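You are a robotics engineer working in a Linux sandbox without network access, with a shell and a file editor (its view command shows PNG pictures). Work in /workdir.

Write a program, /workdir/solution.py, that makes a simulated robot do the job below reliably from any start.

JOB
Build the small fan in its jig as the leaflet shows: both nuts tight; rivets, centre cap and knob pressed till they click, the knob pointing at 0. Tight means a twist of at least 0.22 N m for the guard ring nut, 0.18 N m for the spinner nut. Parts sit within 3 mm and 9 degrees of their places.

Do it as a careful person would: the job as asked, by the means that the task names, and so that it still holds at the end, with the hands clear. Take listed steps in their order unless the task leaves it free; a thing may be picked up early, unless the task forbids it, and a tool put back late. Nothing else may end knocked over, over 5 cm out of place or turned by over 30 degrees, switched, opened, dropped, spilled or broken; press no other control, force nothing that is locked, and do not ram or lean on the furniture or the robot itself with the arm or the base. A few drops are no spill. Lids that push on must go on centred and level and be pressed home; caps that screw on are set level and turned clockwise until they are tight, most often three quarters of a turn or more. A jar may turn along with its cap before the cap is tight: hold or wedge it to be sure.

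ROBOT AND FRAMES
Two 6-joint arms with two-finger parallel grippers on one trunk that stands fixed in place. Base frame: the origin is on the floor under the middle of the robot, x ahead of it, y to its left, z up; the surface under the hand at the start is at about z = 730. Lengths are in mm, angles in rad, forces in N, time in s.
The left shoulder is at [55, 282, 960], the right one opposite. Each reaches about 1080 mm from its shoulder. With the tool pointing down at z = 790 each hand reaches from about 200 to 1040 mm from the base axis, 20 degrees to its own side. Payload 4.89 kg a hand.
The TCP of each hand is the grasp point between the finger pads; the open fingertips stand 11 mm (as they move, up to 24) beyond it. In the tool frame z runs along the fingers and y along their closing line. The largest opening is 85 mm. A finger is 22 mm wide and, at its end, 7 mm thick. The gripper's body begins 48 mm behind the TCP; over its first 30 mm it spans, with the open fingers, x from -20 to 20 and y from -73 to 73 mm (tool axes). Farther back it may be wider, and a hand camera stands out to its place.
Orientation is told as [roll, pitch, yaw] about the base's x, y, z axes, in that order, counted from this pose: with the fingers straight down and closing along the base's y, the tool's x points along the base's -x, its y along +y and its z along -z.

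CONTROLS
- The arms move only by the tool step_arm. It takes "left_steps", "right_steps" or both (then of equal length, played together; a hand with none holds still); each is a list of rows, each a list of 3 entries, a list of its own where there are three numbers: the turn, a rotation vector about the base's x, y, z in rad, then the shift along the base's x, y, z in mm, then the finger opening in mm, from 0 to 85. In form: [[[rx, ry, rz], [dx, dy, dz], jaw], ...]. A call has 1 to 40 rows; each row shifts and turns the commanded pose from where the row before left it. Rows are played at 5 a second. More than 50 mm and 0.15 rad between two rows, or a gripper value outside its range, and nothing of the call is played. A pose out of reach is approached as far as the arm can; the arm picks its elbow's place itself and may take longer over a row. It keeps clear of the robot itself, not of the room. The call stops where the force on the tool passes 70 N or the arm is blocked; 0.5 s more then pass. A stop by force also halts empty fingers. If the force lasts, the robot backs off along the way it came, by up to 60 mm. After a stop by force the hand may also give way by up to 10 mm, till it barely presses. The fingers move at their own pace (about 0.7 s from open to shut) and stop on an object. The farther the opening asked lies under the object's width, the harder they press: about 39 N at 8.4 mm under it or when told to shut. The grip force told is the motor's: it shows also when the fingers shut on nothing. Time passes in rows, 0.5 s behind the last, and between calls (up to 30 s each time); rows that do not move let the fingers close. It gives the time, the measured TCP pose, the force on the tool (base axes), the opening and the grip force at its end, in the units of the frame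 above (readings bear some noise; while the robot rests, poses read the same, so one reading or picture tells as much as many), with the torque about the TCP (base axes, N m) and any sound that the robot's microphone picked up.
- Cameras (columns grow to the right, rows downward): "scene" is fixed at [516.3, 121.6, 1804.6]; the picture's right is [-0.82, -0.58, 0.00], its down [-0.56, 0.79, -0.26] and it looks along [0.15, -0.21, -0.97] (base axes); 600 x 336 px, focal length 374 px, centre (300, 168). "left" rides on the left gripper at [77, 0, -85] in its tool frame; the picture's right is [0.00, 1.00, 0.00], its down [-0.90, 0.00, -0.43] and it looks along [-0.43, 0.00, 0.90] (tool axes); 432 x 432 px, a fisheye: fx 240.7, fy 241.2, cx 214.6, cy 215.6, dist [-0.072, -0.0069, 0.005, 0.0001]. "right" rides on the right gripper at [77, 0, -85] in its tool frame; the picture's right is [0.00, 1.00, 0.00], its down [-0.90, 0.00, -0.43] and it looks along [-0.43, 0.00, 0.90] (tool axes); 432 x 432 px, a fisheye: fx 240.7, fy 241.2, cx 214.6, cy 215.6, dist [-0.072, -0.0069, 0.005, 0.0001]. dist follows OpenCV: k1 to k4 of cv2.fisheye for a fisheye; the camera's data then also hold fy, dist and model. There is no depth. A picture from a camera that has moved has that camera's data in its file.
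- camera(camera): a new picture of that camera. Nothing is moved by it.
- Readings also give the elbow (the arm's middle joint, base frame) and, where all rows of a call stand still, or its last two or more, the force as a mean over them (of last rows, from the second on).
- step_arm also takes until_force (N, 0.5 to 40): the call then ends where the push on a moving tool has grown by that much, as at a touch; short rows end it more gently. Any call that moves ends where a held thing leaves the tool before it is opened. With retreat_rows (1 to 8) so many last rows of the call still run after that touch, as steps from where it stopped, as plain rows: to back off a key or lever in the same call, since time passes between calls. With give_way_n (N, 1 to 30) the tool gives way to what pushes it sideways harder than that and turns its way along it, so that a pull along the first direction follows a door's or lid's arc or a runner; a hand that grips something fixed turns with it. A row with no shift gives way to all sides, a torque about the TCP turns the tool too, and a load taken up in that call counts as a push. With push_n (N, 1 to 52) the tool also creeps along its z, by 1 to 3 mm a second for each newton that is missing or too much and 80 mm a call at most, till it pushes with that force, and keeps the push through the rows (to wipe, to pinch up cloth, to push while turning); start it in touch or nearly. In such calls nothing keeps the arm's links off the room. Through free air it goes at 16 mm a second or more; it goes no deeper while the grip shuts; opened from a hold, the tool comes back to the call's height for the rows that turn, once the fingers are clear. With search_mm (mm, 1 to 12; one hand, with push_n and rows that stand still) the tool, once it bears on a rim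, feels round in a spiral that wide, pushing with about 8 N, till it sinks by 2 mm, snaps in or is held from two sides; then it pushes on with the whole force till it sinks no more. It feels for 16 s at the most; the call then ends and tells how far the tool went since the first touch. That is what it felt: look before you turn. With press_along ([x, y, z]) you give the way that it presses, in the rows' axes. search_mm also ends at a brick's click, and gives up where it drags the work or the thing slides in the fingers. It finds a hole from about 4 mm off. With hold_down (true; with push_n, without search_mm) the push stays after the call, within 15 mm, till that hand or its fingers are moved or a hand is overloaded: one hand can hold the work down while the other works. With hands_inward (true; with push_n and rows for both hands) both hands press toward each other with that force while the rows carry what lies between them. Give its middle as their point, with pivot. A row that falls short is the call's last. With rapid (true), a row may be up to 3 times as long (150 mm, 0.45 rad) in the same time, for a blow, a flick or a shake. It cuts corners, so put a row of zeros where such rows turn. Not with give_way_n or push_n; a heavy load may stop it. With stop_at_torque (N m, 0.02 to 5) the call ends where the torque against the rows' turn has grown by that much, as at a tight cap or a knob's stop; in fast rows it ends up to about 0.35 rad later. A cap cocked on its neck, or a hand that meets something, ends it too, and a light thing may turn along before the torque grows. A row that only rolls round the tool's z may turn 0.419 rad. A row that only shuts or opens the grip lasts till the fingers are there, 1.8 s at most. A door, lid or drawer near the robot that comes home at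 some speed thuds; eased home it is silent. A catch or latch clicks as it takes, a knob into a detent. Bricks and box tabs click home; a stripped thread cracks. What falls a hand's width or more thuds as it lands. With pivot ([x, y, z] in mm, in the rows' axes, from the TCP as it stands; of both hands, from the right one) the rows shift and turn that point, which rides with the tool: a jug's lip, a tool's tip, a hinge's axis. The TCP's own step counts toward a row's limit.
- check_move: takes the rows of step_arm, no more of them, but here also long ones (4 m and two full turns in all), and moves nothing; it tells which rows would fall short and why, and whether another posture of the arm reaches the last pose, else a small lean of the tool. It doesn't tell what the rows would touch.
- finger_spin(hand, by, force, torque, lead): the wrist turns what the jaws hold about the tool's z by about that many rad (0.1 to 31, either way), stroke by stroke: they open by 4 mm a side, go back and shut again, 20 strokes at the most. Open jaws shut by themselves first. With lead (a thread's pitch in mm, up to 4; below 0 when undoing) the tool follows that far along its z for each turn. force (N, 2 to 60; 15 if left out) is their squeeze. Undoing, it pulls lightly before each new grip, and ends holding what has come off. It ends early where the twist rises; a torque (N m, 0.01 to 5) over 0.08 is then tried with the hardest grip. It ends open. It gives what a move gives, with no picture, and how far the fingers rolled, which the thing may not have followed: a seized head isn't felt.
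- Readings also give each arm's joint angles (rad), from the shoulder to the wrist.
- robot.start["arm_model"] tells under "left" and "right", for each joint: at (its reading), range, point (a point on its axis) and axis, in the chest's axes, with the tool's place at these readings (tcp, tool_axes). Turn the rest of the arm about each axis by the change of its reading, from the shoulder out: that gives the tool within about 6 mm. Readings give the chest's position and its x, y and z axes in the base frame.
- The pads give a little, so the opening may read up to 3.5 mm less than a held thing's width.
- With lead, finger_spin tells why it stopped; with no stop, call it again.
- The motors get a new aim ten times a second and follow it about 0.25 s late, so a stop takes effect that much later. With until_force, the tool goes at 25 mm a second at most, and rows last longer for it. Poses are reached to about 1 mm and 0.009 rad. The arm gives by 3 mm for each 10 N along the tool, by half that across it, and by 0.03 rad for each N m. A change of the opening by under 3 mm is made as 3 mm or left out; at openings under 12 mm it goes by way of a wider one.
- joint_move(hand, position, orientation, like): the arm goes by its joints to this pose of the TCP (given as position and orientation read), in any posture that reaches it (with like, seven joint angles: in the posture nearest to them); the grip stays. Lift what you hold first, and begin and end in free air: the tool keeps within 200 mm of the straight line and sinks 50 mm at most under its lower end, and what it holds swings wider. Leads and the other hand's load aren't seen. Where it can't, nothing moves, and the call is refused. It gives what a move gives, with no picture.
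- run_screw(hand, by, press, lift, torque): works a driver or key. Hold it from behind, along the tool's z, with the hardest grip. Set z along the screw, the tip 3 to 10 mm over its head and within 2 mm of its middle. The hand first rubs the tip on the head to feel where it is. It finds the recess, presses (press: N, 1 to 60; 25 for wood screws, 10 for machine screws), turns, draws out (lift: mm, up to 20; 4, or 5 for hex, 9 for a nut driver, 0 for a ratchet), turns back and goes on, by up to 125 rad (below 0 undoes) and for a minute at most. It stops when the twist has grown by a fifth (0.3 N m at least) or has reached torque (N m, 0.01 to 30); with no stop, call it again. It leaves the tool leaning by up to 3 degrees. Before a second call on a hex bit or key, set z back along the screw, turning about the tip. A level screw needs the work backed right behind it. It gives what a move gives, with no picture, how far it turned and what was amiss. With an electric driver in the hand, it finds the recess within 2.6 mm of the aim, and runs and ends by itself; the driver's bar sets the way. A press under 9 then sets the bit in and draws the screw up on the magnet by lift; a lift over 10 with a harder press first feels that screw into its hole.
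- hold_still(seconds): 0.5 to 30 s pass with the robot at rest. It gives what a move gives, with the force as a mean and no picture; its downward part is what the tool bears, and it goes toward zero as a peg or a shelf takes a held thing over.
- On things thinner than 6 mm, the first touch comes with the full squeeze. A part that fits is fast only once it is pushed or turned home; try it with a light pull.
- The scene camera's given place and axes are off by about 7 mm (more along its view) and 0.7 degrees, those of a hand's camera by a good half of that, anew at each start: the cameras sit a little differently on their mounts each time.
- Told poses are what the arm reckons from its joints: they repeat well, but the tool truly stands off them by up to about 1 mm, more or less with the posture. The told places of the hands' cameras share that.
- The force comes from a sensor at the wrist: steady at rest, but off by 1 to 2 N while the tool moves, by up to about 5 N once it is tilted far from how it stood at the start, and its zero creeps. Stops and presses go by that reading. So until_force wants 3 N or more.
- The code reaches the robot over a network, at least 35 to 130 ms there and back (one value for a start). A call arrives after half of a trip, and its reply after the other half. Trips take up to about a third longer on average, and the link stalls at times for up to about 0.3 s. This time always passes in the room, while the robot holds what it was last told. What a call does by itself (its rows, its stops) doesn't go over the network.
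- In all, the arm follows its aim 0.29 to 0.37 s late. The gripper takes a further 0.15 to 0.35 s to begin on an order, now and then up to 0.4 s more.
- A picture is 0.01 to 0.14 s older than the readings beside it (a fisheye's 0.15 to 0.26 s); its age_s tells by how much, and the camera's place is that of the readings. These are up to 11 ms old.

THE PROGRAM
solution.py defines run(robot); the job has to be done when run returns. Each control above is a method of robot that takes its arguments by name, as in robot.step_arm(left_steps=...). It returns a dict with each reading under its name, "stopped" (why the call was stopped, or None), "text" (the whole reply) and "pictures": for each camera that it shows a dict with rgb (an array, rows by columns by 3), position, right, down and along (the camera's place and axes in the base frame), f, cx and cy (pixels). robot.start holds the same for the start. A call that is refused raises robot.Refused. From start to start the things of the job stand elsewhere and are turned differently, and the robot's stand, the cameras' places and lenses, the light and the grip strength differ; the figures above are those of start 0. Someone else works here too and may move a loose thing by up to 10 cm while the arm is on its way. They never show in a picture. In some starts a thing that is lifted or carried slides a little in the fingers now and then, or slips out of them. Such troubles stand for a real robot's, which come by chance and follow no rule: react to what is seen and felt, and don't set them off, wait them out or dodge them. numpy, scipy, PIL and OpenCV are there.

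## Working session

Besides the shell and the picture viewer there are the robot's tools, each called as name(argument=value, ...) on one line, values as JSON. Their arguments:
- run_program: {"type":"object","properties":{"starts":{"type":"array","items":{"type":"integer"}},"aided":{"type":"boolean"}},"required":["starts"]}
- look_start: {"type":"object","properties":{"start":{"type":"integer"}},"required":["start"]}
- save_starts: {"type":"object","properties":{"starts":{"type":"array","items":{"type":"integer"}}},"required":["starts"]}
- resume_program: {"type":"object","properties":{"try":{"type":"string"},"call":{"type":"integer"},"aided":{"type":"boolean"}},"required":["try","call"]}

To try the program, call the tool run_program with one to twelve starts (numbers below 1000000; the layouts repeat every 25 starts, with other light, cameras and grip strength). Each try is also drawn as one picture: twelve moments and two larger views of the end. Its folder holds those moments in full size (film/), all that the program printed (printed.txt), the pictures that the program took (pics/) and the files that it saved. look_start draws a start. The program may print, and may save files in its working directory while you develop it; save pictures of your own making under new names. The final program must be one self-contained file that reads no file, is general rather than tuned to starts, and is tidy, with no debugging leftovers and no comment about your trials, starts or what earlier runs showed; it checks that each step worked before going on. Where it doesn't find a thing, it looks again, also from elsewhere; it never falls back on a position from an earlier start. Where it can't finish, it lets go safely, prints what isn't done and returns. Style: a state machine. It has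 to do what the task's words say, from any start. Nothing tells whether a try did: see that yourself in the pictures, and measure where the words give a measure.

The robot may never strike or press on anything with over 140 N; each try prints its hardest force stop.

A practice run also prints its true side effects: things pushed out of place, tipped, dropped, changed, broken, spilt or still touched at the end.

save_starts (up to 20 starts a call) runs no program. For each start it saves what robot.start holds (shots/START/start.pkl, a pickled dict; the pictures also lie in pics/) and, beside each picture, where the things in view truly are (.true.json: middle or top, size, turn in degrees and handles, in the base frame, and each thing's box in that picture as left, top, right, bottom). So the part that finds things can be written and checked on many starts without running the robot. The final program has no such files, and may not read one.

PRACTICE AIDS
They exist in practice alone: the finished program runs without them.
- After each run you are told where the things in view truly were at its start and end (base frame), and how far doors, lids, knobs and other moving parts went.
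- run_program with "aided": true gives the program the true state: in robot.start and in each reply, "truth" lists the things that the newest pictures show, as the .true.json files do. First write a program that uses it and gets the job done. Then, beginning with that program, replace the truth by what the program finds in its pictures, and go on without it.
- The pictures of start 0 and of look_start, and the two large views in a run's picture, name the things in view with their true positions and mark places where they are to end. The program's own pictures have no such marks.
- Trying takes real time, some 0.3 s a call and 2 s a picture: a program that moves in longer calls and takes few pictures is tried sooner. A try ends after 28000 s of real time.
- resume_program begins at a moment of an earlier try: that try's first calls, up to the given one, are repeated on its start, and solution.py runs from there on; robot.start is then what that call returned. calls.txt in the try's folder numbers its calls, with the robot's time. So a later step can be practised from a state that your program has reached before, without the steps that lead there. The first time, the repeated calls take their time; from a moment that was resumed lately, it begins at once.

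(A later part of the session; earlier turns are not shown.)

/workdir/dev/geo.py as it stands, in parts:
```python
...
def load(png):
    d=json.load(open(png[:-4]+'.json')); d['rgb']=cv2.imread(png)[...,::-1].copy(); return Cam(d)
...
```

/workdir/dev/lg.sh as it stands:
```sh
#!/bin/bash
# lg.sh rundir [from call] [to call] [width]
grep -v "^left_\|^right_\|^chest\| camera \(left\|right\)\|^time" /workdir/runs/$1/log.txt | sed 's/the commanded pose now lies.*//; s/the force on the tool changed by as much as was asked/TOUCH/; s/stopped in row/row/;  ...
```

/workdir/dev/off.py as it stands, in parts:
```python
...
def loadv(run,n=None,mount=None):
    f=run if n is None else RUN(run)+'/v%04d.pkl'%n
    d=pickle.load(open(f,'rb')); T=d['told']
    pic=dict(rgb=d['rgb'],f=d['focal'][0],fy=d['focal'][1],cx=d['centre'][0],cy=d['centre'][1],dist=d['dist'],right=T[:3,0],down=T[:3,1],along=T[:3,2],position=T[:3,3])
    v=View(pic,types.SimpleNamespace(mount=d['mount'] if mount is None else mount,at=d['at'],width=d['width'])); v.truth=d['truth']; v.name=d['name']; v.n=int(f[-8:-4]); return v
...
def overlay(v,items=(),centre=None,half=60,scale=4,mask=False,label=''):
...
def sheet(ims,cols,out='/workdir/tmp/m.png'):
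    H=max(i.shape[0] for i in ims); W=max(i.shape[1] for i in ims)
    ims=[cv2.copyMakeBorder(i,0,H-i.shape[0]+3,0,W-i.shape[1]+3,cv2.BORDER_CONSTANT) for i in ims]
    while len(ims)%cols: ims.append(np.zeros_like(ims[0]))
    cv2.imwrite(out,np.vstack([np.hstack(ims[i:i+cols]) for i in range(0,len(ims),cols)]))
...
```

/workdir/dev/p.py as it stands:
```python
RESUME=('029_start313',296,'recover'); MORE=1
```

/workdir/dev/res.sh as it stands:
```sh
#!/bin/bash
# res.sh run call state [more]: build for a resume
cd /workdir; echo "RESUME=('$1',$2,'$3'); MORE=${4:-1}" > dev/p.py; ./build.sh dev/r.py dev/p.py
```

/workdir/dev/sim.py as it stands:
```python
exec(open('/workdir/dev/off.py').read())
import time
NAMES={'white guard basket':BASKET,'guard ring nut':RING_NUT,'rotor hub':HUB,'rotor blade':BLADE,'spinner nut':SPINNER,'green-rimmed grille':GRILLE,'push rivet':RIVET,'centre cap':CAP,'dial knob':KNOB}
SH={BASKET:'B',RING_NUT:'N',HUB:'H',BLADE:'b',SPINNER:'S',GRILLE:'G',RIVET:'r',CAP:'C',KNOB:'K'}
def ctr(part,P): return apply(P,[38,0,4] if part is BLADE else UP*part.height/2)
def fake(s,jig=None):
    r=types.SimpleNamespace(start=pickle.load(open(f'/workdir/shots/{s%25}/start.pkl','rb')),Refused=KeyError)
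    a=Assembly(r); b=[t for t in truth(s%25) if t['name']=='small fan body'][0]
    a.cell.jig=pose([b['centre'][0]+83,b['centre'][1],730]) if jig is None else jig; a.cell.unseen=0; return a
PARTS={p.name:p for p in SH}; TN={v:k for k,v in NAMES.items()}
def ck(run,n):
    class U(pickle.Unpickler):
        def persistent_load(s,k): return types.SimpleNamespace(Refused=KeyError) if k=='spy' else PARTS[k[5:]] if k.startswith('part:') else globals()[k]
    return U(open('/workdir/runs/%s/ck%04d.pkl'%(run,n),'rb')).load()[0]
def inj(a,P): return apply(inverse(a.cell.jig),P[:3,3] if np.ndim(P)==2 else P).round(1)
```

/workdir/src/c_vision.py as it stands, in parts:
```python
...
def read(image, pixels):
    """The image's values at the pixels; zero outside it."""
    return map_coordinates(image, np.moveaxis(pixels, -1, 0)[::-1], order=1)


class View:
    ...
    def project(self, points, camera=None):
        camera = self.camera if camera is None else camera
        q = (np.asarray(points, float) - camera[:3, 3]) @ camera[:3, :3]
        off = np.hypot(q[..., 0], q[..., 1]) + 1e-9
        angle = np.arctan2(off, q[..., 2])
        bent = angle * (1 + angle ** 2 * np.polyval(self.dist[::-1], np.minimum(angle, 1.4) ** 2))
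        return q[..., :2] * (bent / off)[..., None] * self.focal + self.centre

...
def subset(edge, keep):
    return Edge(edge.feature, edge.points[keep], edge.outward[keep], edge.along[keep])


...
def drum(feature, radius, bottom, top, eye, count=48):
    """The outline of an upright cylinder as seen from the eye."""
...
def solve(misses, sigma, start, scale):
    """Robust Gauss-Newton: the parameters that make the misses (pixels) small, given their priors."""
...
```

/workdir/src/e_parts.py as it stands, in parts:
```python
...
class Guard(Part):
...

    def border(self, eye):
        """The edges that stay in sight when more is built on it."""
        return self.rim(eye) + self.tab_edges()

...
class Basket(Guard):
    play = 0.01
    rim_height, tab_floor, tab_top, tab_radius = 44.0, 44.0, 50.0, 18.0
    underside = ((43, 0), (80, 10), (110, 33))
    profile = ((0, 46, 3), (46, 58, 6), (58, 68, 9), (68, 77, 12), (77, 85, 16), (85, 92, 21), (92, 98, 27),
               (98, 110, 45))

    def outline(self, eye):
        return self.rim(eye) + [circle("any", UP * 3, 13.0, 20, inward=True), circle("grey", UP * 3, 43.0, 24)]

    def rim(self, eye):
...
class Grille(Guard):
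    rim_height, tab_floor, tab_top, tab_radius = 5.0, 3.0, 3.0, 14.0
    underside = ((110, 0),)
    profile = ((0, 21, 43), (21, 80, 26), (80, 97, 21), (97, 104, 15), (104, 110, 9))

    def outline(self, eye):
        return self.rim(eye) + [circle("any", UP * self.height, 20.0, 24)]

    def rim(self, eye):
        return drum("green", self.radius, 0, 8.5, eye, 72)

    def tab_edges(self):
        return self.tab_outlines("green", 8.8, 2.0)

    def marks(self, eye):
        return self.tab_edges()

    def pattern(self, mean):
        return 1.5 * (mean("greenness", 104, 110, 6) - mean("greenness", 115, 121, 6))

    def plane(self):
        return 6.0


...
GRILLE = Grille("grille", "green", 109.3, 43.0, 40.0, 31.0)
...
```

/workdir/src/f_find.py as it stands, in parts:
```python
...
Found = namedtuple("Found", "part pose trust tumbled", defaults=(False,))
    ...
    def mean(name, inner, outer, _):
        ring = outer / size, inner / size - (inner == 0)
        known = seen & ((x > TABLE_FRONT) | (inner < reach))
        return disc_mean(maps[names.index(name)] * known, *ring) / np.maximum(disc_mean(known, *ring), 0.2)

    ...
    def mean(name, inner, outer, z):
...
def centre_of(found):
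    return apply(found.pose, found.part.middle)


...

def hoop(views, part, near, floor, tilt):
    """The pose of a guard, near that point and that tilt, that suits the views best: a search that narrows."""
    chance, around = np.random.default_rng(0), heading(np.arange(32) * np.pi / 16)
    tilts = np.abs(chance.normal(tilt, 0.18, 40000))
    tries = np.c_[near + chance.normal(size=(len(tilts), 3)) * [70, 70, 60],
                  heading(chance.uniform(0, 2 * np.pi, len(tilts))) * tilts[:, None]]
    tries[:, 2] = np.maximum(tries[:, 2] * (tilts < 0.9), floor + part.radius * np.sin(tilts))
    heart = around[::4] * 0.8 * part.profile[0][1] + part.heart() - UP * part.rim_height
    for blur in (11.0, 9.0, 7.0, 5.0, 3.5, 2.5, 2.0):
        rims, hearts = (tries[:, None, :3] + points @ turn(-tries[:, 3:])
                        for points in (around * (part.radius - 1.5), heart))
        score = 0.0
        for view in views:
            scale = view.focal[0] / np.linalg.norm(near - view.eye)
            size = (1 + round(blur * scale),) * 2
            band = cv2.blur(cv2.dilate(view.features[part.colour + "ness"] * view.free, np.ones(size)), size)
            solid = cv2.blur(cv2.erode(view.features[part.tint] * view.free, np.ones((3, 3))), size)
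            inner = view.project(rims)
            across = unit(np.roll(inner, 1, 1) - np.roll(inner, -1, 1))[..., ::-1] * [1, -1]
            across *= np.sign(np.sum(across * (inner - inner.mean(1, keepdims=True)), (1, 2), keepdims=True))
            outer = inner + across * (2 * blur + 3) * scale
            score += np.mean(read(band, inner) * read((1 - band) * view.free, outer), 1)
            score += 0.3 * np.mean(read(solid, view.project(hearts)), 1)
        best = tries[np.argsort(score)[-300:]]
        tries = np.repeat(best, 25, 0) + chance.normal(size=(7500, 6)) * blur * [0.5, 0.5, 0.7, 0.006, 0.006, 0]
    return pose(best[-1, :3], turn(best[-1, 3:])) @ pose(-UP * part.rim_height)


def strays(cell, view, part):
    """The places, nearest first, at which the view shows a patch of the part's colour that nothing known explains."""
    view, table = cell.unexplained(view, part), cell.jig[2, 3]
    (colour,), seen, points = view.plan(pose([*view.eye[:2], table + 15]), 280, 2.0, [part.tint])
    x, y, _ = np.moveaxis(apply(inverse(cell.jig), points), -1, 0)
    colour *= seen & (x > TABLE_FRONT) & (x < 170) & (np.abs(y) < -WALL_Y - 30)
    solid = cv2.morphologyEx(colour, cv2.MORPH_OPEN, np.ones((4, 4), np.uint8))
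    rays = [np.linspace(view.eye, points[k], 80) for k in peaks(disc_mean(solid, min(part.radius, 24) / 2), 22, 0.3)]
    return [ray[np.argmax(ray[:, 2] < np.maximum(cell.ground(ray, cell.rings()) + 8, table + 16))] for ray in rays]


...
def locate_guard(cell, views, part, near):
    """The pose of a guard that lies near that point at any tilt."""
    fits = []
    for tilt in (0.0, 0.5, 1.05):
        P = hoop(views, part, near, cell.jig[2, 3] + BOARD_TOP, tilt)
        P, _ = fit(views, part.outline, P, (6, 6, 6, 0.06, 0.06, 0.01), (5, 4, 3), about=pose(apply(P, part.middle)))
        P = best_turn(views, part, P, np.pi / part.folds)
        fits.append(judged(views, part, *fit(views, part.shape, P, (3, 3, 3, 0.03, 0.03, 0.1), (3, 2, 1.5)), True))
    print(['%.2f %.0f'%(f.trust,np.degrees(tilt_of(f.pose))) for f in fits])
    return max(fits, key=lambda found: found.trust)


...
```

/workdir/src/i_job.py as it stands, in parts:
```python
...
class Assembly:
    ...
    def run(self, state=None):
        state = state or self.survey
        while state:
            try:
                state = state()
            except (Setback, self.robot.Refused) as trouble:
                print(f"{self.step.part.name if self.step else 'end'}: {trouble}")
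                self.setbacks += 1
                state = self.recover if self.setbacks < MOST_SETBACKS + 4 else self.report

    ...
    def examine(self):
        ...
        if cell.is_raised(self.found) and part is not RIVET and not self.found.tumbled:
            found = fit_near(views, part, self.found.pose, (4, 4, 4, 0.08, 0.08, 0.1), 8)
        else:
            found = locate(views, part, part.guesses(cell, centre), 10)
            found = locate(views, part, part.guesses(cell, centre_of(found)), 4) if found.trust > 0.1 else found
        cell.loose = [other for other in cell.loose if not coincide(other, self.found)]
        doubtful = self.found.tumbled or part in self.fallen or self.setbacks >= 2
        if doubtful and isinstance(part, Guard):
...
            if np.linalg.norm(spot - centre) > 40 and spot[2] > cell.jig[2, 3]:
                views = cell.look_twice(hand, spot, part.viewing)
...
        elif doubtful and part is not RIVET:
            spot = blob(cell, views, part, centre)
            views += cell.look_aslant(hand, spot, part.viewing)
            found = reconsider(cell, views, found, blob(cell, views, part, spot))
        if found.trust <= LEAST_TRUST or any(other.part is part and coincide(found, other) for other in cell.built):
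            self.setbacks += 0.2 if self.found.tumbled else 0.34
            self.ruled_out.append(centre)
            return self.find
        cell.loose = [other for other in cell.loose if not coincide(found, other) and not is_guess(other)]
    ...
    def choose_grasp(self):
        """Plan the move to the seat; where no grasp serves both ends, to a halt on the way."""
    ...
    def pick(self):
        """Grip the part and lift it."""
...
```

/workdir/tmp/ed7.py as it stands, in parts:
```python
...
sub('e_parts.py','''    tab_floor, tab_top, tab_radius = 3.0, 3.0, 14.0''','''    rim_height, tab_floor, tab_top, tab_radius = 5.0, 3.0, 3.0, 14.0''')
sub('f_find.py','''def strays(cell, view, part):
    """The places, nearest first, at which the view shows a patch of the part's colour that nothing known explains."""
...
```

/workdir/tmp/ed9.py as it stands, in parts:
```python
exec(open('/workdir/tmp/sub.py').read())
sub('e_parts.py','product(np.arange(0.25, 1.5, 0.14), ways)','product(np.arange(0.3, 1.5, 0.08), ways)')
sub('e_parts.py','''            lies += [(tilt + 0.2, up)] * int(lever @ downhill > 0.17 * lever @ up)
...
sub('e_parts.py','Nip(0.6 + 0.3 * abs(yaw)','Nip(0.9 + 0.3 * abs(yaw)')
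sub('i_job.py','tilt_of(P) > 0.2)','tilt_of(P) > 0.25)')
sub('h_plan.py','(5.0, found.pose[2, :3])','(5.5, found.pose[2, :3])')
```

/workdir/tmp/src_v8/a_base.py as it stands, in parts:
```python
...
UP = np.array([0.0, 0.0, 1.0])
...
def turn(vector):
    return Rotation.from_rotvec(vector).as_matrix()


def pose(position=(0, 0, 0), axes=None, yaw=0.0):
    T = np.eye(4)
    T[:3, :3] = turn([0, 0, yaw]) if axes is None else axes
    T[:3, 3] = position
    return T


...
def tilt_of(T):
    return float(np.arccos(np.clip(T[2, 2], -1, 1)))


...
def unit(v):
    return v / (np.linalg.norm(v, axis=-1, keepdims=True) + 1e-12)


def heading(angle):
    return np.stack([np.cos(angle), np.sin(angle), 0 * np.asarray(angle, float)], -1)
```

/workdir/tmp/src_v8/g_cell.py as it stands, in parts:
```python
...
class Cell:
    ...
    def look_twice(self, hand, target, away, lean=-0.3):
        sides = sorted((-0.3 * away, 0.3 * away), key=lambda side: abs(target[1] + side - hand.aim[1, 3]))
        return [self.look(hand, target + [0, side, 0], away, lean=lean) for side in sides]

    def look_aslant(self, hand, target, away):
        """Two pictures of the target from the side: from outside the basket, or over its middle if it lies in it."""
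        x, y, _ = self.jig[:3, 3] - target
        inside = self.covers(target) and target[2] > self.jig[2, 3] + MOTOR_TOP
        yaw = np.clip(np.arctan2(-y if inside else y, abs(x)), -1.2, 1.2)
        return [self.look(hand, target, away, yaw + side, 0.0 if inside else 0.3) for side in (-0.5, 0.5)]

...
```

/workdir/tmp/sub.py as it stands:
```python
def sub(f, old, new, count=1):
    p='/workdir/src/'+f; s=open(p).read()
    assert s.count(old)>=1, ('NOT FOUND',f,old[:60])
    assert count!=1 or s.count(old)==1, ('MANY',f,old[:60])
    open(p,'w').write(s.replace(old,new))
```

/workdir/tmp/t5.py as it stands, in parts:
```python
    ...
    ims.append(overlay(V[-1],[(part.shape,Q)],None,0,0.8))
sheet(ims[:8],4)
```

View /workdir/tmp/m.png

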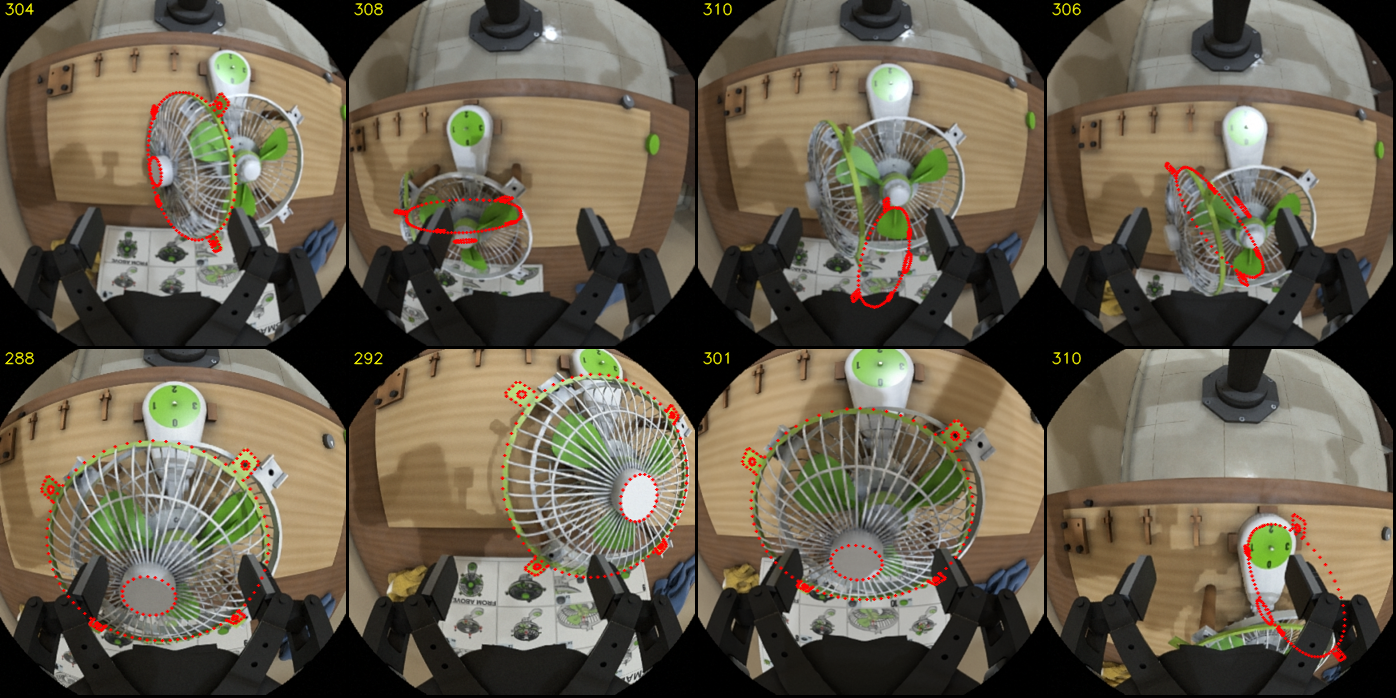

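```bash
cd /workdir && python3 - <<'E'
exec(open('/workdir/tmp/sub.py').read())
sub('f_find.py','''            band = cv2.blur(cv2.dilate(view.features[part.colour + "ness"] * view.free, np.ones(size)), size)
''','''            thin = cv2.morphologyEx(view.features[part.colour + "ness"], cv2.MORPH_TOPHAT,
                                    np.ones((round(13 * scale),) * 2))
            band = cv2.blur(cv2.dilate(thin * view.free, np.ones(size)), size)
''')
E
python3 tmp/t5.py; sed -i 's/sheet(ims\[:8\],4)/sheet([ims[k] for k in (0,1,2,3,10,12,13,14)],4)/' tmp/t5.py
```

```text
['0.18 17', '0.40 61', '0.41 61']
034_start313 [302, 304] grille 4.5s 62 fit [-0.  0. -0.] 61 0.41
['0.15 34', '0.15 34', '0.14 34']
034_start313 [306, 308] grille 4.1s 62 fit [-57. 115. -17.] 34 0.15
['0.27 17', '0.41 64', '0.43 91']
034_start313 [310] grille 2.2s 62 fit [151.  85.   9.] 91 0.43
['0.10 16', '0.22 74', '0.28 94']
034_start313 [304, 306] grille 4.4s 62 fit [ 7. 30.  8.] 94 0.28
['0.63 2', '0.44 51', '0.46 51']
029_start324 [288] grille 2.2s 0 fit [ 1.  1. -2.] 2 0.63
['0.64 0', '0.64 0', '0.25 64']
029_start324 [290, 292] grille 4.3s 0 fit [0. 0. 0.] 0 0.64
['0.57 1', '0.58 1', '0.27 50']
029_start324 [299, 301] grille 4.2s 0 fit [ 1.  0. -1.] 1 0.58
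['0.16 17', '0.12 74', '0.14 74']
029_start324 [310] grille 2.2s 0 fit [ -87.   22. -121.] 17 0.16
['0.31 44', '0.32 45', '0.05 85']
029_start324 [313] grille 2.2s 0 fit [ -89.   22. -123.] 45 0.32
['0.61 25', '0.62 25', '0.61 25']
025_start134 [77, 79] basket 4.5s 26 fit [ 0. -1. -0.] 25 0.62
['0.18 16', '0.10 24', '0.12 45']
025_start134 [81, 83, 85] basket 6.4s 26 fit [ 15.  -2. -24.] 16 0.18
['0.51 29', '0.54 29', '0.52 28']
025_start134 [73] basket 2.2s 29 fit [-0.  0. -0.] 29 0.54
['0.35 30', '0.34 28', '0.60 30']
025_start135 [55] basket 2.3s 31 fit [-1. -0. -1.] 30 0.60
['0.25 23', '0.27 20', '0.28 25']
025_start135 [57, 59] basket 4.3s 0 fit [-10.   8.  -2.] 25 0.28
['0.55 35', '0.51 34', '0.51 34']
026_start210 [55] basket 2.2s 0 fit [ -5. -13.  -4.] 35 0.55
['0.86 0', '0.86 0', '0.85 0']
026_start210 [57, 59] basket 4.4s 0 fit [-0. -0. -0.] 0 0.86
['0.52 26', '0.53 26', '0.53 26']
029_start310 [57] basket 2.4s 0 fit [-7. -8. -3.] 26 0.53
['0.78 0', '0.78 0', '0.78 0']
029_start310 [59, 61] basket 4.2s 0 fit [0. 0. 0.] 0 0.78
['1.00 1', '1.00 1', '1.00 1']
029_start322 [324] grille 2.3s 0 fit [-1.  1.  2.] 1 1.00
['1.00 0', '1.00 0', '1.00 0']
029_start322 [326, 328] grille 4.4s 0 fit [-1.  2.  1.] 0 1.00
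```

```bash
cd /workdir && cat > tmp/t10.py <<'E'
exec(open('/workdir/dev/sim.py').read())
R='/workdir/runs/034_start313'; cell=types.SimpleNamespace(jig=pose([0,0,730]))
V={n:loadv(R,n) for n in (302,304,306,308,310)}
F=locate_guard(cell,[V[302],V[304]],GRILLE,np.array([820,-150,830.])); pickle.dump(F.pose,open('/workdir/tmp/steep.pkl','wb'))
ims=[]
for n in (304,306,310):
    v=V[n]; ims.append(overlay(v,[(GRILLE.shape,F.pose)],centre_of(F),110,2))
for n in (304,306,310):
    v=copy(V[n]); thin=cv2.morphologyEx(v.features['greenness'],cv2.MORPH_TOPHAT,np.ones((12,12))); v.rgb=(np.dstack([thin*v.free]*3)*255).astype(np.uint8); ims.append(overlay(v,[],centre_of(F),110,2))
sheet(ims,3)
E
python3 tmp/t10.py
```

```text
['0.18 16', '0.40 61', '0.39 63']
```

View /workdir/tmp/m.png

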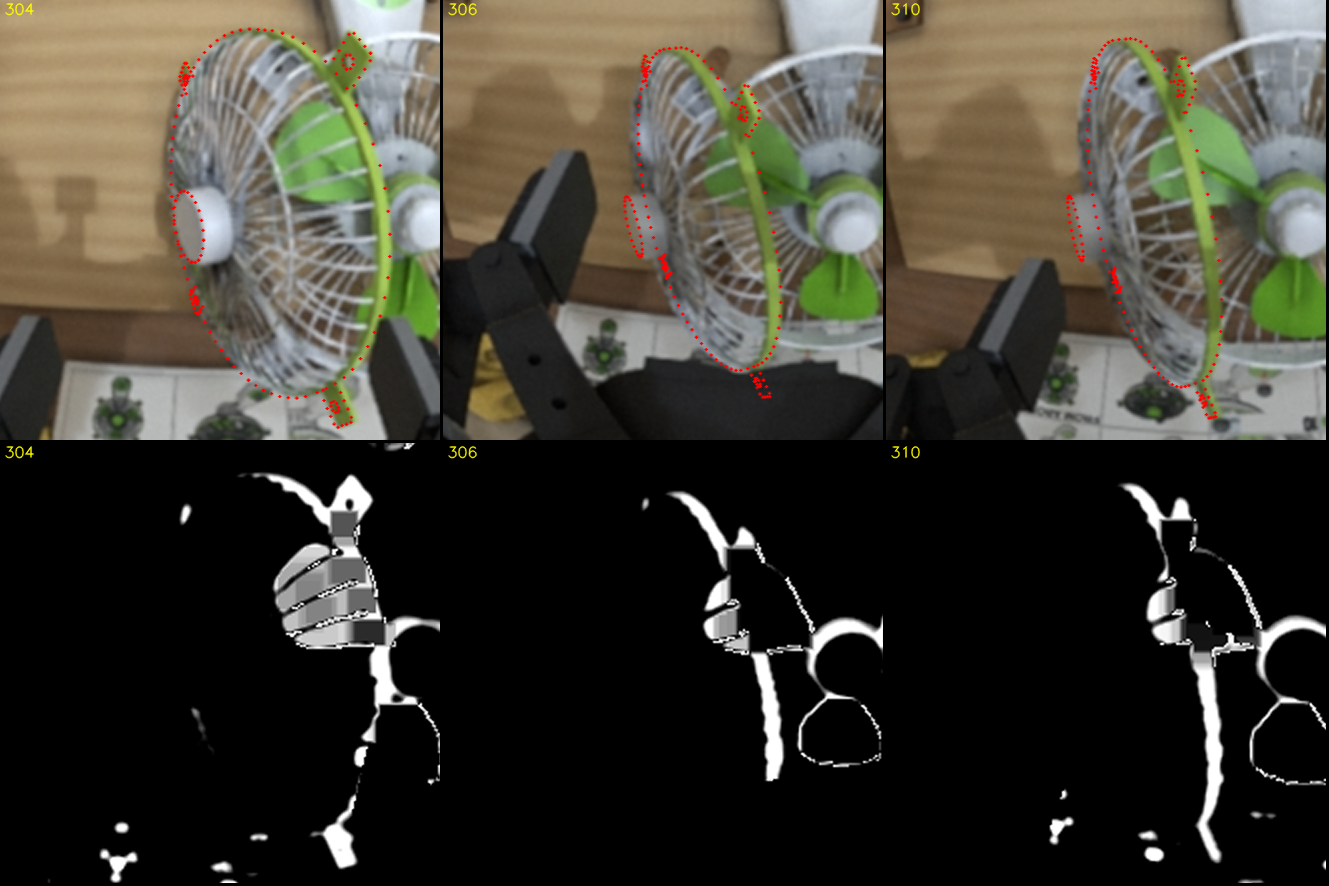

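```bash
cd /workdir && python3 - <<'E'
s=open('/workdir/src/f_find.py').read()
a=s.index('def hoop('); b=s.index('def strays(')
new='''def rim_score(view, part, tries, blur):
    """How much of a guard's rim the view bears out, for each try: the place of the rim's middle, and a tilt."""
    around, axes = heading(np.arange(32) * np.pi / 16), turn(-tries[:, 3:])
    scale = view.focal[0] / np.linalg.norm(tries[:, :3].mean(0) - view.eye)
    size, colour = (1 + round(blur * scale),) * 2, view.features[part.colour + "ness"] * view.free
    broad = cv2.dilate(cv2.erode(colour, np.ones((1 + 2 * round(7 * scale),) * 2)), np.ones((3 + 2 * round(7 * scale),) * 2))
    telling = view.free * (broad < 0.5).astype(np.float32)
    band = cv2.blur(cv2.dilate(colour * telling, np.ones(size)), size)
    solid = cv2.blur(cv2.erode(view.features[part.tint] * view.free, np.ones((3, 3))), size)
    heart = around[::4] * 0.8 * part.profile[0][1] + part.heart() - UP * part.rim_height
    rim, heart = (view.project(tries[:, None, :3] + points @ axes) for points in (around * (part.radius - 1.5), heart))
    across = (np.roll(rim, 1, 1) - np.roll(rim, -1, 1))[..., ::-1] * [1, -1]
    across *= np.sign(np.sum(across * (rim - rim.mean(1, keepdims=True)), (1, 2), keepdims=True))
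    beyond = read((1 - band) * view.free, rim + unit(across) * (2 * blur + 3) * scale)
    shown = ~part.hides(around * part.radius, (view.eye - tries[:, None, :3]) @ axes.transpose(0, 2, 1))
    length = np.linalg.norm(across, axis=2) / (scale * part.radius * np.pi / 8)
    borne_out = (read(band, rim) * beyond - PEN * read(telling, rim)) * shown * np.minimum(length, 1.0)
    return borne_out.mean(1) + 0.3 * read(solid, heart).mean(1)


def hoop(views, part, near, floor, tilt):
    """The pose of a guard, near that point and that tilt, that suits the views best: a search that narrows."""
    chance = np.random.default_rng(0)
    tilts = np.abs(chance.normal(tilt, 0.18, 40000))
    tries = np.c_[near + chance.normal(size=(len(tilts), 3)) * [70, 70, 60],
                  heading(chance.uniform(0, 2 * np.pi, len(tilts))) * tilts[:, None]]
    tries[:, 2] = np.maximum(tries[:, 2] * (tilts < 0.9), floor + part.radius * np.sin(tilts))
    for blur in (11.0, 9.0, 7.0, 5.0, 3.5, 2.5, 2.0):
        best = tries[np.argsort(sum(rim_score(view, part, tries, blur) for view in views))[-300:]]
        tries = np.repeat(best, 25, 0) + chance.normal(size=(7500, 6)) * blur * [0.5, 0.5, 0.7, 0.006, 0.006, 0]
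    return pose(best[-1, :3], turn(best[-1, 3:])) @ pose(-UP * part.rim_height)


PEN=0.2
'''
open('/workdir/src/f_find.py','w').write(s[:a]+new+s[b:])
exec(open('/workdir/tmp/sub.py').read())
sub('e_parts.py','''    def border(self, eye):
''','''    def hides(self, points, eye):
        """Whether its wires hide these points of its rim from the eye."""
        sight = eye - points
        rise, inward = sight[..., 2] * self.bulge, -np.sum(sight * unit(points * [1, 1, 0]), -1)
        return (rise > 0) & (rise < 0.7 * inward)

    def border(self, eye):
''')
sub('e_parts.py','rim_height, tab_floor, tab_top, tab_radius = 44.0, 44.0, 50.0, 18.0','bulge, rim_height, tab_floor, tab_top, tab_radius = -1, 44.0, 44.0, 50.0, 18.0')
sub('e_parts.py','rim_height, tab_floor, tab_top, tab_radius = 5.0, 3.0, 3.0, 14.0','bulge, rim_height, tab_floor, tab_top, tab_radius = 1, 5.0, 3.0, 3.0, 14.0')
sub('e_parts.py','''        return drum("green", self.radius, 0, 8.5, eye, 72)
''','''        return [subset(edge, ~self.hides(edge.points, eye)) for edge in drum("green", self.radius, 0, 8.5, eye, 72)]
''')
E
python3 tmp/t5.py
```

```text
['0.32 48', '0.35 66', '0.40 66']
034_start313 [302, 304] grille 5.8s 62 fit [-0.  8. -5.] 66 0.40
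['0.20 46', '0.20 62', '0.22 66']
034_start313 [306, 308] grille 5.6s 62 fit [  2. 110. -17.] 66 0.22
['0.23 53', '0.25 55', '0.42 88']
034_start313 [310] grille 2.9s 62 fit [78. 47. -9.] 88 0.42
['0.22 32', '0.28 74', '0.28 74']
034_start313 [304, 306] grille 5.8s 62 fit [ 4. 23. -3.] 74 0.28
['0.69 0', '0.71 0', '0.49 46']
029_start324 [288] grille 2.9s 0 fit [ 1. -0.  0.] 0 0.71
['0.64 0', '0.64 0', '0.30 44']
029_start324 [290, 292] grille 5.6s 0 fit [0. 0. 0.] 0 0.64
['0.59 1', '0.57 1', '0.29 18']
029_start324 [299, 301] grille 5.9s 0 fit [ 1.  0. -1.] 1 0.59
['0.24 31', '0.00 59', '0.11 80']
029_start324 [310] grille 2.9s 0 fit [ -73.    1. -104.] 31 0.24
['0.32 44', '0.00 58', '0.05 58']
029_start324 [313] grille 2.9s 0 fit [ -86.   15. -138.] 44 0.32
['0.62 25', '0.62 25', '0.62 25']
025_start134 [77, 79] basket 6.0s 26 fit [ 0. -1. -0.] 25 0.62
['0.54 26', '0.53 26', '0.14 50']
025_start134 [81, 83, 85] basket 8.9s 26 fit [-1. -0.  1.] 26 0.54
['0.53 28', '0.50 29', '0.57 30']
025_start134 [73] basket 3.0s 29 fit [-0.  1.  0.] 30 0.57
['0.36 32', '0.56 30', '0.60 30']
025_start135 [55] basket 3.1s 31 fit [-1. -0. -1.] 30 0.60
['0.26 18', '0.26 18', '0.26 18']
025_start135 [57, 59] basket 5.9s 0 fit [-6.  5. -3.] 18 0.26
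['0.80 1', '0.80 1', '0.52 34']
026_start210 [55] basket 3.1s 0 fit [ 0. -1.  0.] 1 0.80
['0.86 0', '0.86 0', '0.85 0']
026_start210 [57, 59] basket 6.0s 0 fit [-0. -0. -0.] 0 0.86
['0.86 0', '0.51 26', '0.51 26']
029_start310 [57] basket 3.0s 0 fit [0. 0. 0.] 0 0.86
['0.78 0', '0.78 0', '0.78 0']
029_start310 [59, 61] basket 5.9s 0 fit [0. 0. 0.] 0 0.78
['1.00 1', '1.00 1', '1.00 0']
029_start322 [324] grille 3.0s 0 fit [-1.  1.  2.] 0 1.00
['1.00 0', '1.00 0', '1.00 0']
029_start322 [326, 328] grille 5.8s 0 fit [-1.  2.  1.] 0 1.00
```

```bash
cd /workdir && python3 - <<'E'
exec(open('/workdir/tmp/sub.py').read())
sub('f_find.py','PEN=0.2\n','')
sub('f_find.py','PEN *','0.2 *')
sub('f_find.py','''    print(['%.2f %.0f'%(f.trust,np.degrees(tilt_of(f.pose))) for f in fits])
''','')
sub('f_find.py','''    broad = cv2.dilate(cv2.erode(colour, np.ones((1 + 2 * round(7 * scale),) * 2)), np.ones((3 + 2 * round(7 * scale),) * 2))
    telling = view.free * (broad < 0.5).astype(np.float32)
''','''    broad = cv2.morphologyEx(colour, cv2.MORPH_OPEN, np.ones((1 + 2 * round(7 * scale),) * 2))
    telling = view.free * (cv2.dilate(broad, np.ones((3, 3))) < 0.5).astype(np.float32)
''')
sub('i_job.py','''            spot = centre_of(locate_guard(cell, views, part, centre))
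            if np.linalg.norm(spot - centre) > 40 and spot[2] > cell.jig[2, 3]:
                views = cell.look_twice(hand, spot, part.viewing)
            found = max(found, locate_guard(cell, views, part, spot), key=lambda found: found.trust)
''','''            rough = locate_guard(cell, views, part, centre)
            spot = centre_of(rough)
            if tilt_of(rough.pose) > 0.7:
                views = views[-1:] + cell.look_aslant(hand, spot + 40 * rough.pose[:3, 2], part.viewing)
            elif np.linalg.norm(spot - centre) > 40 and spot[2] > cell.jig[2, 3]:
                views = cell.look_twice(hand, spot, part.viewing)
            found = max(found, locate_guard(cell, views, part, spot), key=lambda found: found.trust)
''')
E
cat > tmp/t11.py <<'E'
exec(open('/workdir/dev/sim.py').read())
a=ck('034_start313',299); cell=a.cell; cell.chance=np.random.default_rng(0); a.stirred=False
P=pickle.load(open('/workdir/tmp/steep.pkl','rb')); F=Found(GRILLE,P,0.6,True)
cell.loose=[x for x in cell.loose if x.part is not GRILLE]+[F]; a.found=F; cell.unseen=0; a.setbacks=1
print(a.choose_grasp().__name__); p=a.plan
print(p.hand.name,p.cost,p.opening,inj(a,p.pick),p.pick[:3,:3],np.degrees(p.hand.reach.solve(p.pick).roll))
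E
python3 tmp/t11.py; ./dev/res.sh 029_start313 296 recover
```

```text
pick
right 0.577217533950954 54.0 [   4.8 -142.8  130.1] [[-0.97  0.22 -0.02]
 [ 0.09  0.47  0.88]
 [ 0.2   0.85 -0.48]] 0.3980841752598535
built 2740 lines
```

resume_program(try="029_start313", call=296, aided=true)

```text
start 313: the program ran to its end; ended at 768 s after 14 calls; force stops 0; side effects: none; picture: runs/035_start313/film.png
truly, at the start (base frame, mm): white guard basket middle [824.0, 228.0, 764.0], turned 95.0 degrees; rotor hub middle [610.0, 178.0, 748.0], turned 117.0 degrees; rotor blade middle [644.0, -114.0, 752.0], turned 0.0 degrees; rotor blade middle [644.0, -192.0, 752.0], turned 0.0 degrees; rotor blade middle [644.0, -270.0, 752.0], turned 0.0 degrees; green-rimmed grille middle [834.0, -329.0, 760.0], turned -80.0 degrees; guard ring nut middle [594.0, 95.0, 746.0], turned -144.0 degrees; spinner nut middle [605.0, 252.0, 749.0], turned -87.0 degrees; push rivet middle [623.0, -343.0, 753.0], turned -90.0 degrees; push rivet middle [668.0, -343.0, 753.0], turned -90.0 degrees; push rivet middle [620.0, -442.0, 737.0], turned -85.0 degrees; push rivet middle [668.0, -386.0, 753.0], turned -90.0 degrees; centre cap middle [671.0, 401.0, 745.0], turned 149.0 degrees; dial knob middle [583.0, 316.0, 744.0], turned 103.0 degrees; small fan body middle [734.0, -8.0, 800.0], turned -90.0 degrees; fan jig board middle [763.0, -8.0, 792.0], turned -90.0 degrees
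truly, at the end (base frame, mm): white guard basket middle [818.0, -6.0, 839.0], turned 92.0 degrees; rotor hub middle [818.0, -7.0, 844.0], turned 151.0 degrees; rotor blade middle [792.0, -52.0, 841.0], turned -118.0 degrees; rotor blade middle [792.0, 39.0, 841.0], turned 122.0 degrees; rotor blade middle [871.0, -6.0, 841.0], turned 2.0 degrees; green-rimmed grille middle [818.0, -5.0, 879.0], turned -88.0 degrees; guard ring nut middle [818.0, -6.0, 824.0], turned -157.0 degrees; spinner nut middle [818.0, -6.0, 863.0], turned -111.0 degrees; push rivet middle [623.0, -343.0, 753.0], turned -90.0 degrees; push rivet middle [668.0, -343.0, 753.0], turned -90.0 degrees; push rivet middle [620.0, -442.0, 737.0], turned -85.0 degrees; push rivet middle [668.0, -386.0, 753.0], turned -90.0 degrees; centre cap middle [671.0, 402.0, 744.0], turned 149.0 degrees; dial knob middle [583.0, 316.0, 743.0], turned 103.0 degrees
Not done: rivet, rivet, rivet, rivet, centre cap, knob
```

```bash
cd /workdir && ./dev/lg.sh 035_start313 | cut -c1-250
```

```text
STATE recover n 296 t742
#297 t743 R  4r d[0.0, 0.0, 0.0] j0 -> 819.5,-4.4,929.8 o 0.002,-0.002,0.036 F -0.3,-0.2,0.9 T 0.03,-0.02,-0.03 w 40/40 
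   off aim [ -2.5  46.9 -12.8] [0.009, -0.004, -0.027]
#298 t745 R  7r d[0.0, 0.0, 26.0] j0 -> 819.5,-4.3,956 o 0.002,-0.002,0.036 F -0.1,0.2,-0.3 T -0.04,0.02,-0.04 w 40/39 
   off aim [ -2.5  47.  -12.6] [0.009, -0.004, -0.027]
STATE carry n 298 t745
#299 t748 R  8r d[-2.5, 46.7, -38.9] j0 -> 817.3,42.4,917.5 o 0.009,-0.002,0.012 F -0.6,0.4,2.7 T 0,0.04,-0.01 w 40/40 
   off aim [ -2.2  47.  -12.2] [0.009, -0.001, -0.025]
FIT in_hand [300] share 0.51 [-0.59, 0.65, -0.79, 0.01, 0.02, -0.01]
FIT in_hand [300] share 0.57 [-0.02, 0.14, -0.45, -0.0, 0.01, 0.0]
HELD grille@[-1.4, 49.9, 154.6] t2 err[1.0, 0.3, -0.7] truetilt 1 dyaw 0 vs plan [0.85, 0.78, 1.48, -0.01, 0.02, 0.01]
STATE insert n 300 t748
#301 t750 R  7r d[1.6, -47.3, 8.4] j0 -> 819,-4.5,925.1 o -0.014,-0.021,0.044 F -0.1,0.8,-0.8 T -0.11,0.01,-0.04 w 40/40 
#302 t753 R  11r d[0.0, 0.0, -16.5] j0 {'until_force': 4.0}-> 819.3,-4.8,913.6 o -0.012,-0.021,0.045 F 0.1,-0.8,1 T 0.12,0.05,0.06 w 40/40 row 11: TOUCH; 
#303 t754 R  1r d[0.0, 0.0, 0.0] j48 -> 819.2,-4.8,913.6 o -0.012,-0.021,0.045 F 0.1,-0.3,0.8 T 0.03,0.04,-0.03 w 48.4/0 
#304 t756 R  7r d[0.0, 0.0, 26.0] j48 -> 819.1,-4.8,939.6 o -0.012,-0.021,0.045 F 0.7,-0.1,0.3 T 0,0.13,-0.04 w 48.4/0 
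STATE inspect n 304 t756
#305 t759 R  8r d[-28.5, 70.2, 46.8] j48 -> 790.4,65.2,986.2 o -0.007,-0.002,0.002 F 0.2,0.1,0.3 T -0.02,0.05,-0.04 w 48.4/0 
#306 t760 R  1r d[0.0, 0.0, 0.0] j85 -> 790.4,65.2,986.2 o -0.007,-0.002,0.002 F 0.4,0,0.2 T 0,0.07,-0.04 w 85.1/0 
#308 t763 R  10r d[2.6, -142.3, 0.1] j85 -> 792.9,-77.3,986.1 o -0.002,0,0.002 F 0,1,0.3 T -0.14,0.05,-0.04 w 85.1/0 
FIT sitting [307, 309] share 0.64 [-0.93, 0.98, 0.89, 0.0, 0.0, 0.0]
FIT sitting [307, 309] share 0.65 [-0.93, 0.98, 0.9, 0.0, 0.0, 0.0]
DONE 7 t763 grille@[-0.1, 3.0, 149.0] t0 err[0.3, 1.3, -0.3] truetilt 0 dyaw 0 fan [0.8 1.7] 92.1 [([734.0, -8.0, 800.0], -89.0)]
STATE finish n 309 t763
#310 t768 R  18r d[-273.0, -259.6, 73.7] j85 -> 519.7,-335.9,1059.6 o 0,-0.002,0.002 F -0.4,0.5,0.6 T -0.08,-0.03,-0.03 w 85.1/0 
```

```bash
cd /workdir && python3 - <<'E'
exec(open('/workdir/tmp/sub.py').read())
sub('i_job.py','''            except (Setback, self.robot.Refused) as trouble:
''','''            except (Setback, self.robot.Refused, ValueError, cv2.error) as trouble:
''')
E
echo "DROPS=dict(grille=1,rivet=0.3,cap=0.6,knob=0.6); SHARE=(0.3,0.95); SEED=5; MOST_SETBACKS=7" > dev/p.py; ./build.sh dev/e13.py dev/p.py; cat dev/dr.sh dev/dd.sh dev/sum.sh
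```

```text
built 2771 lines
#!/bin/bash
# dr.sh rundir [from call]: drops and what followed
grep -E "^(SETBACK|PLAN|EXAM|DONE|DROP|STATE search)" /workdir/runs/$1/log.txt | sed -E 's/^(DONE [0-9]+ t[0-9]+).*/\1/; s/stopped in row [0-9]+ \((left|right) hand\)://; s/; the commanded.*//; s/ dyaw 0$//; s/choose_grasp (0\.|2\.)/\1/; s/\.0([],])/\1/g; s/, /,/g' | cut -c1-${2:-150}
#!/bin/bash
# dd.sh rundir [lines]: what followed the drops, compactly
/workdir/dev/dr.sh $1 125 | awk '/^DROP [^s]|^DROP sp/{p=1} /^DONE/{if(p)print; p=0} p' | grep -v "^STATE search" | sed 's/the \(left\|right\) hand was held up:  the held thing left the tool/SLIP/; s/EXAM //; s/truetilt/tt/; s/cost //; s/SETBACK/!!/' | head -${2:-16}
#!/bin/bash
grep -E "^(SETBACK|PLAN|EXAM|HELD|DONE|FIT|LOOSE|DROP)" /workdir/runs/$1/log.txt | cut -c1-${2:-190}
```

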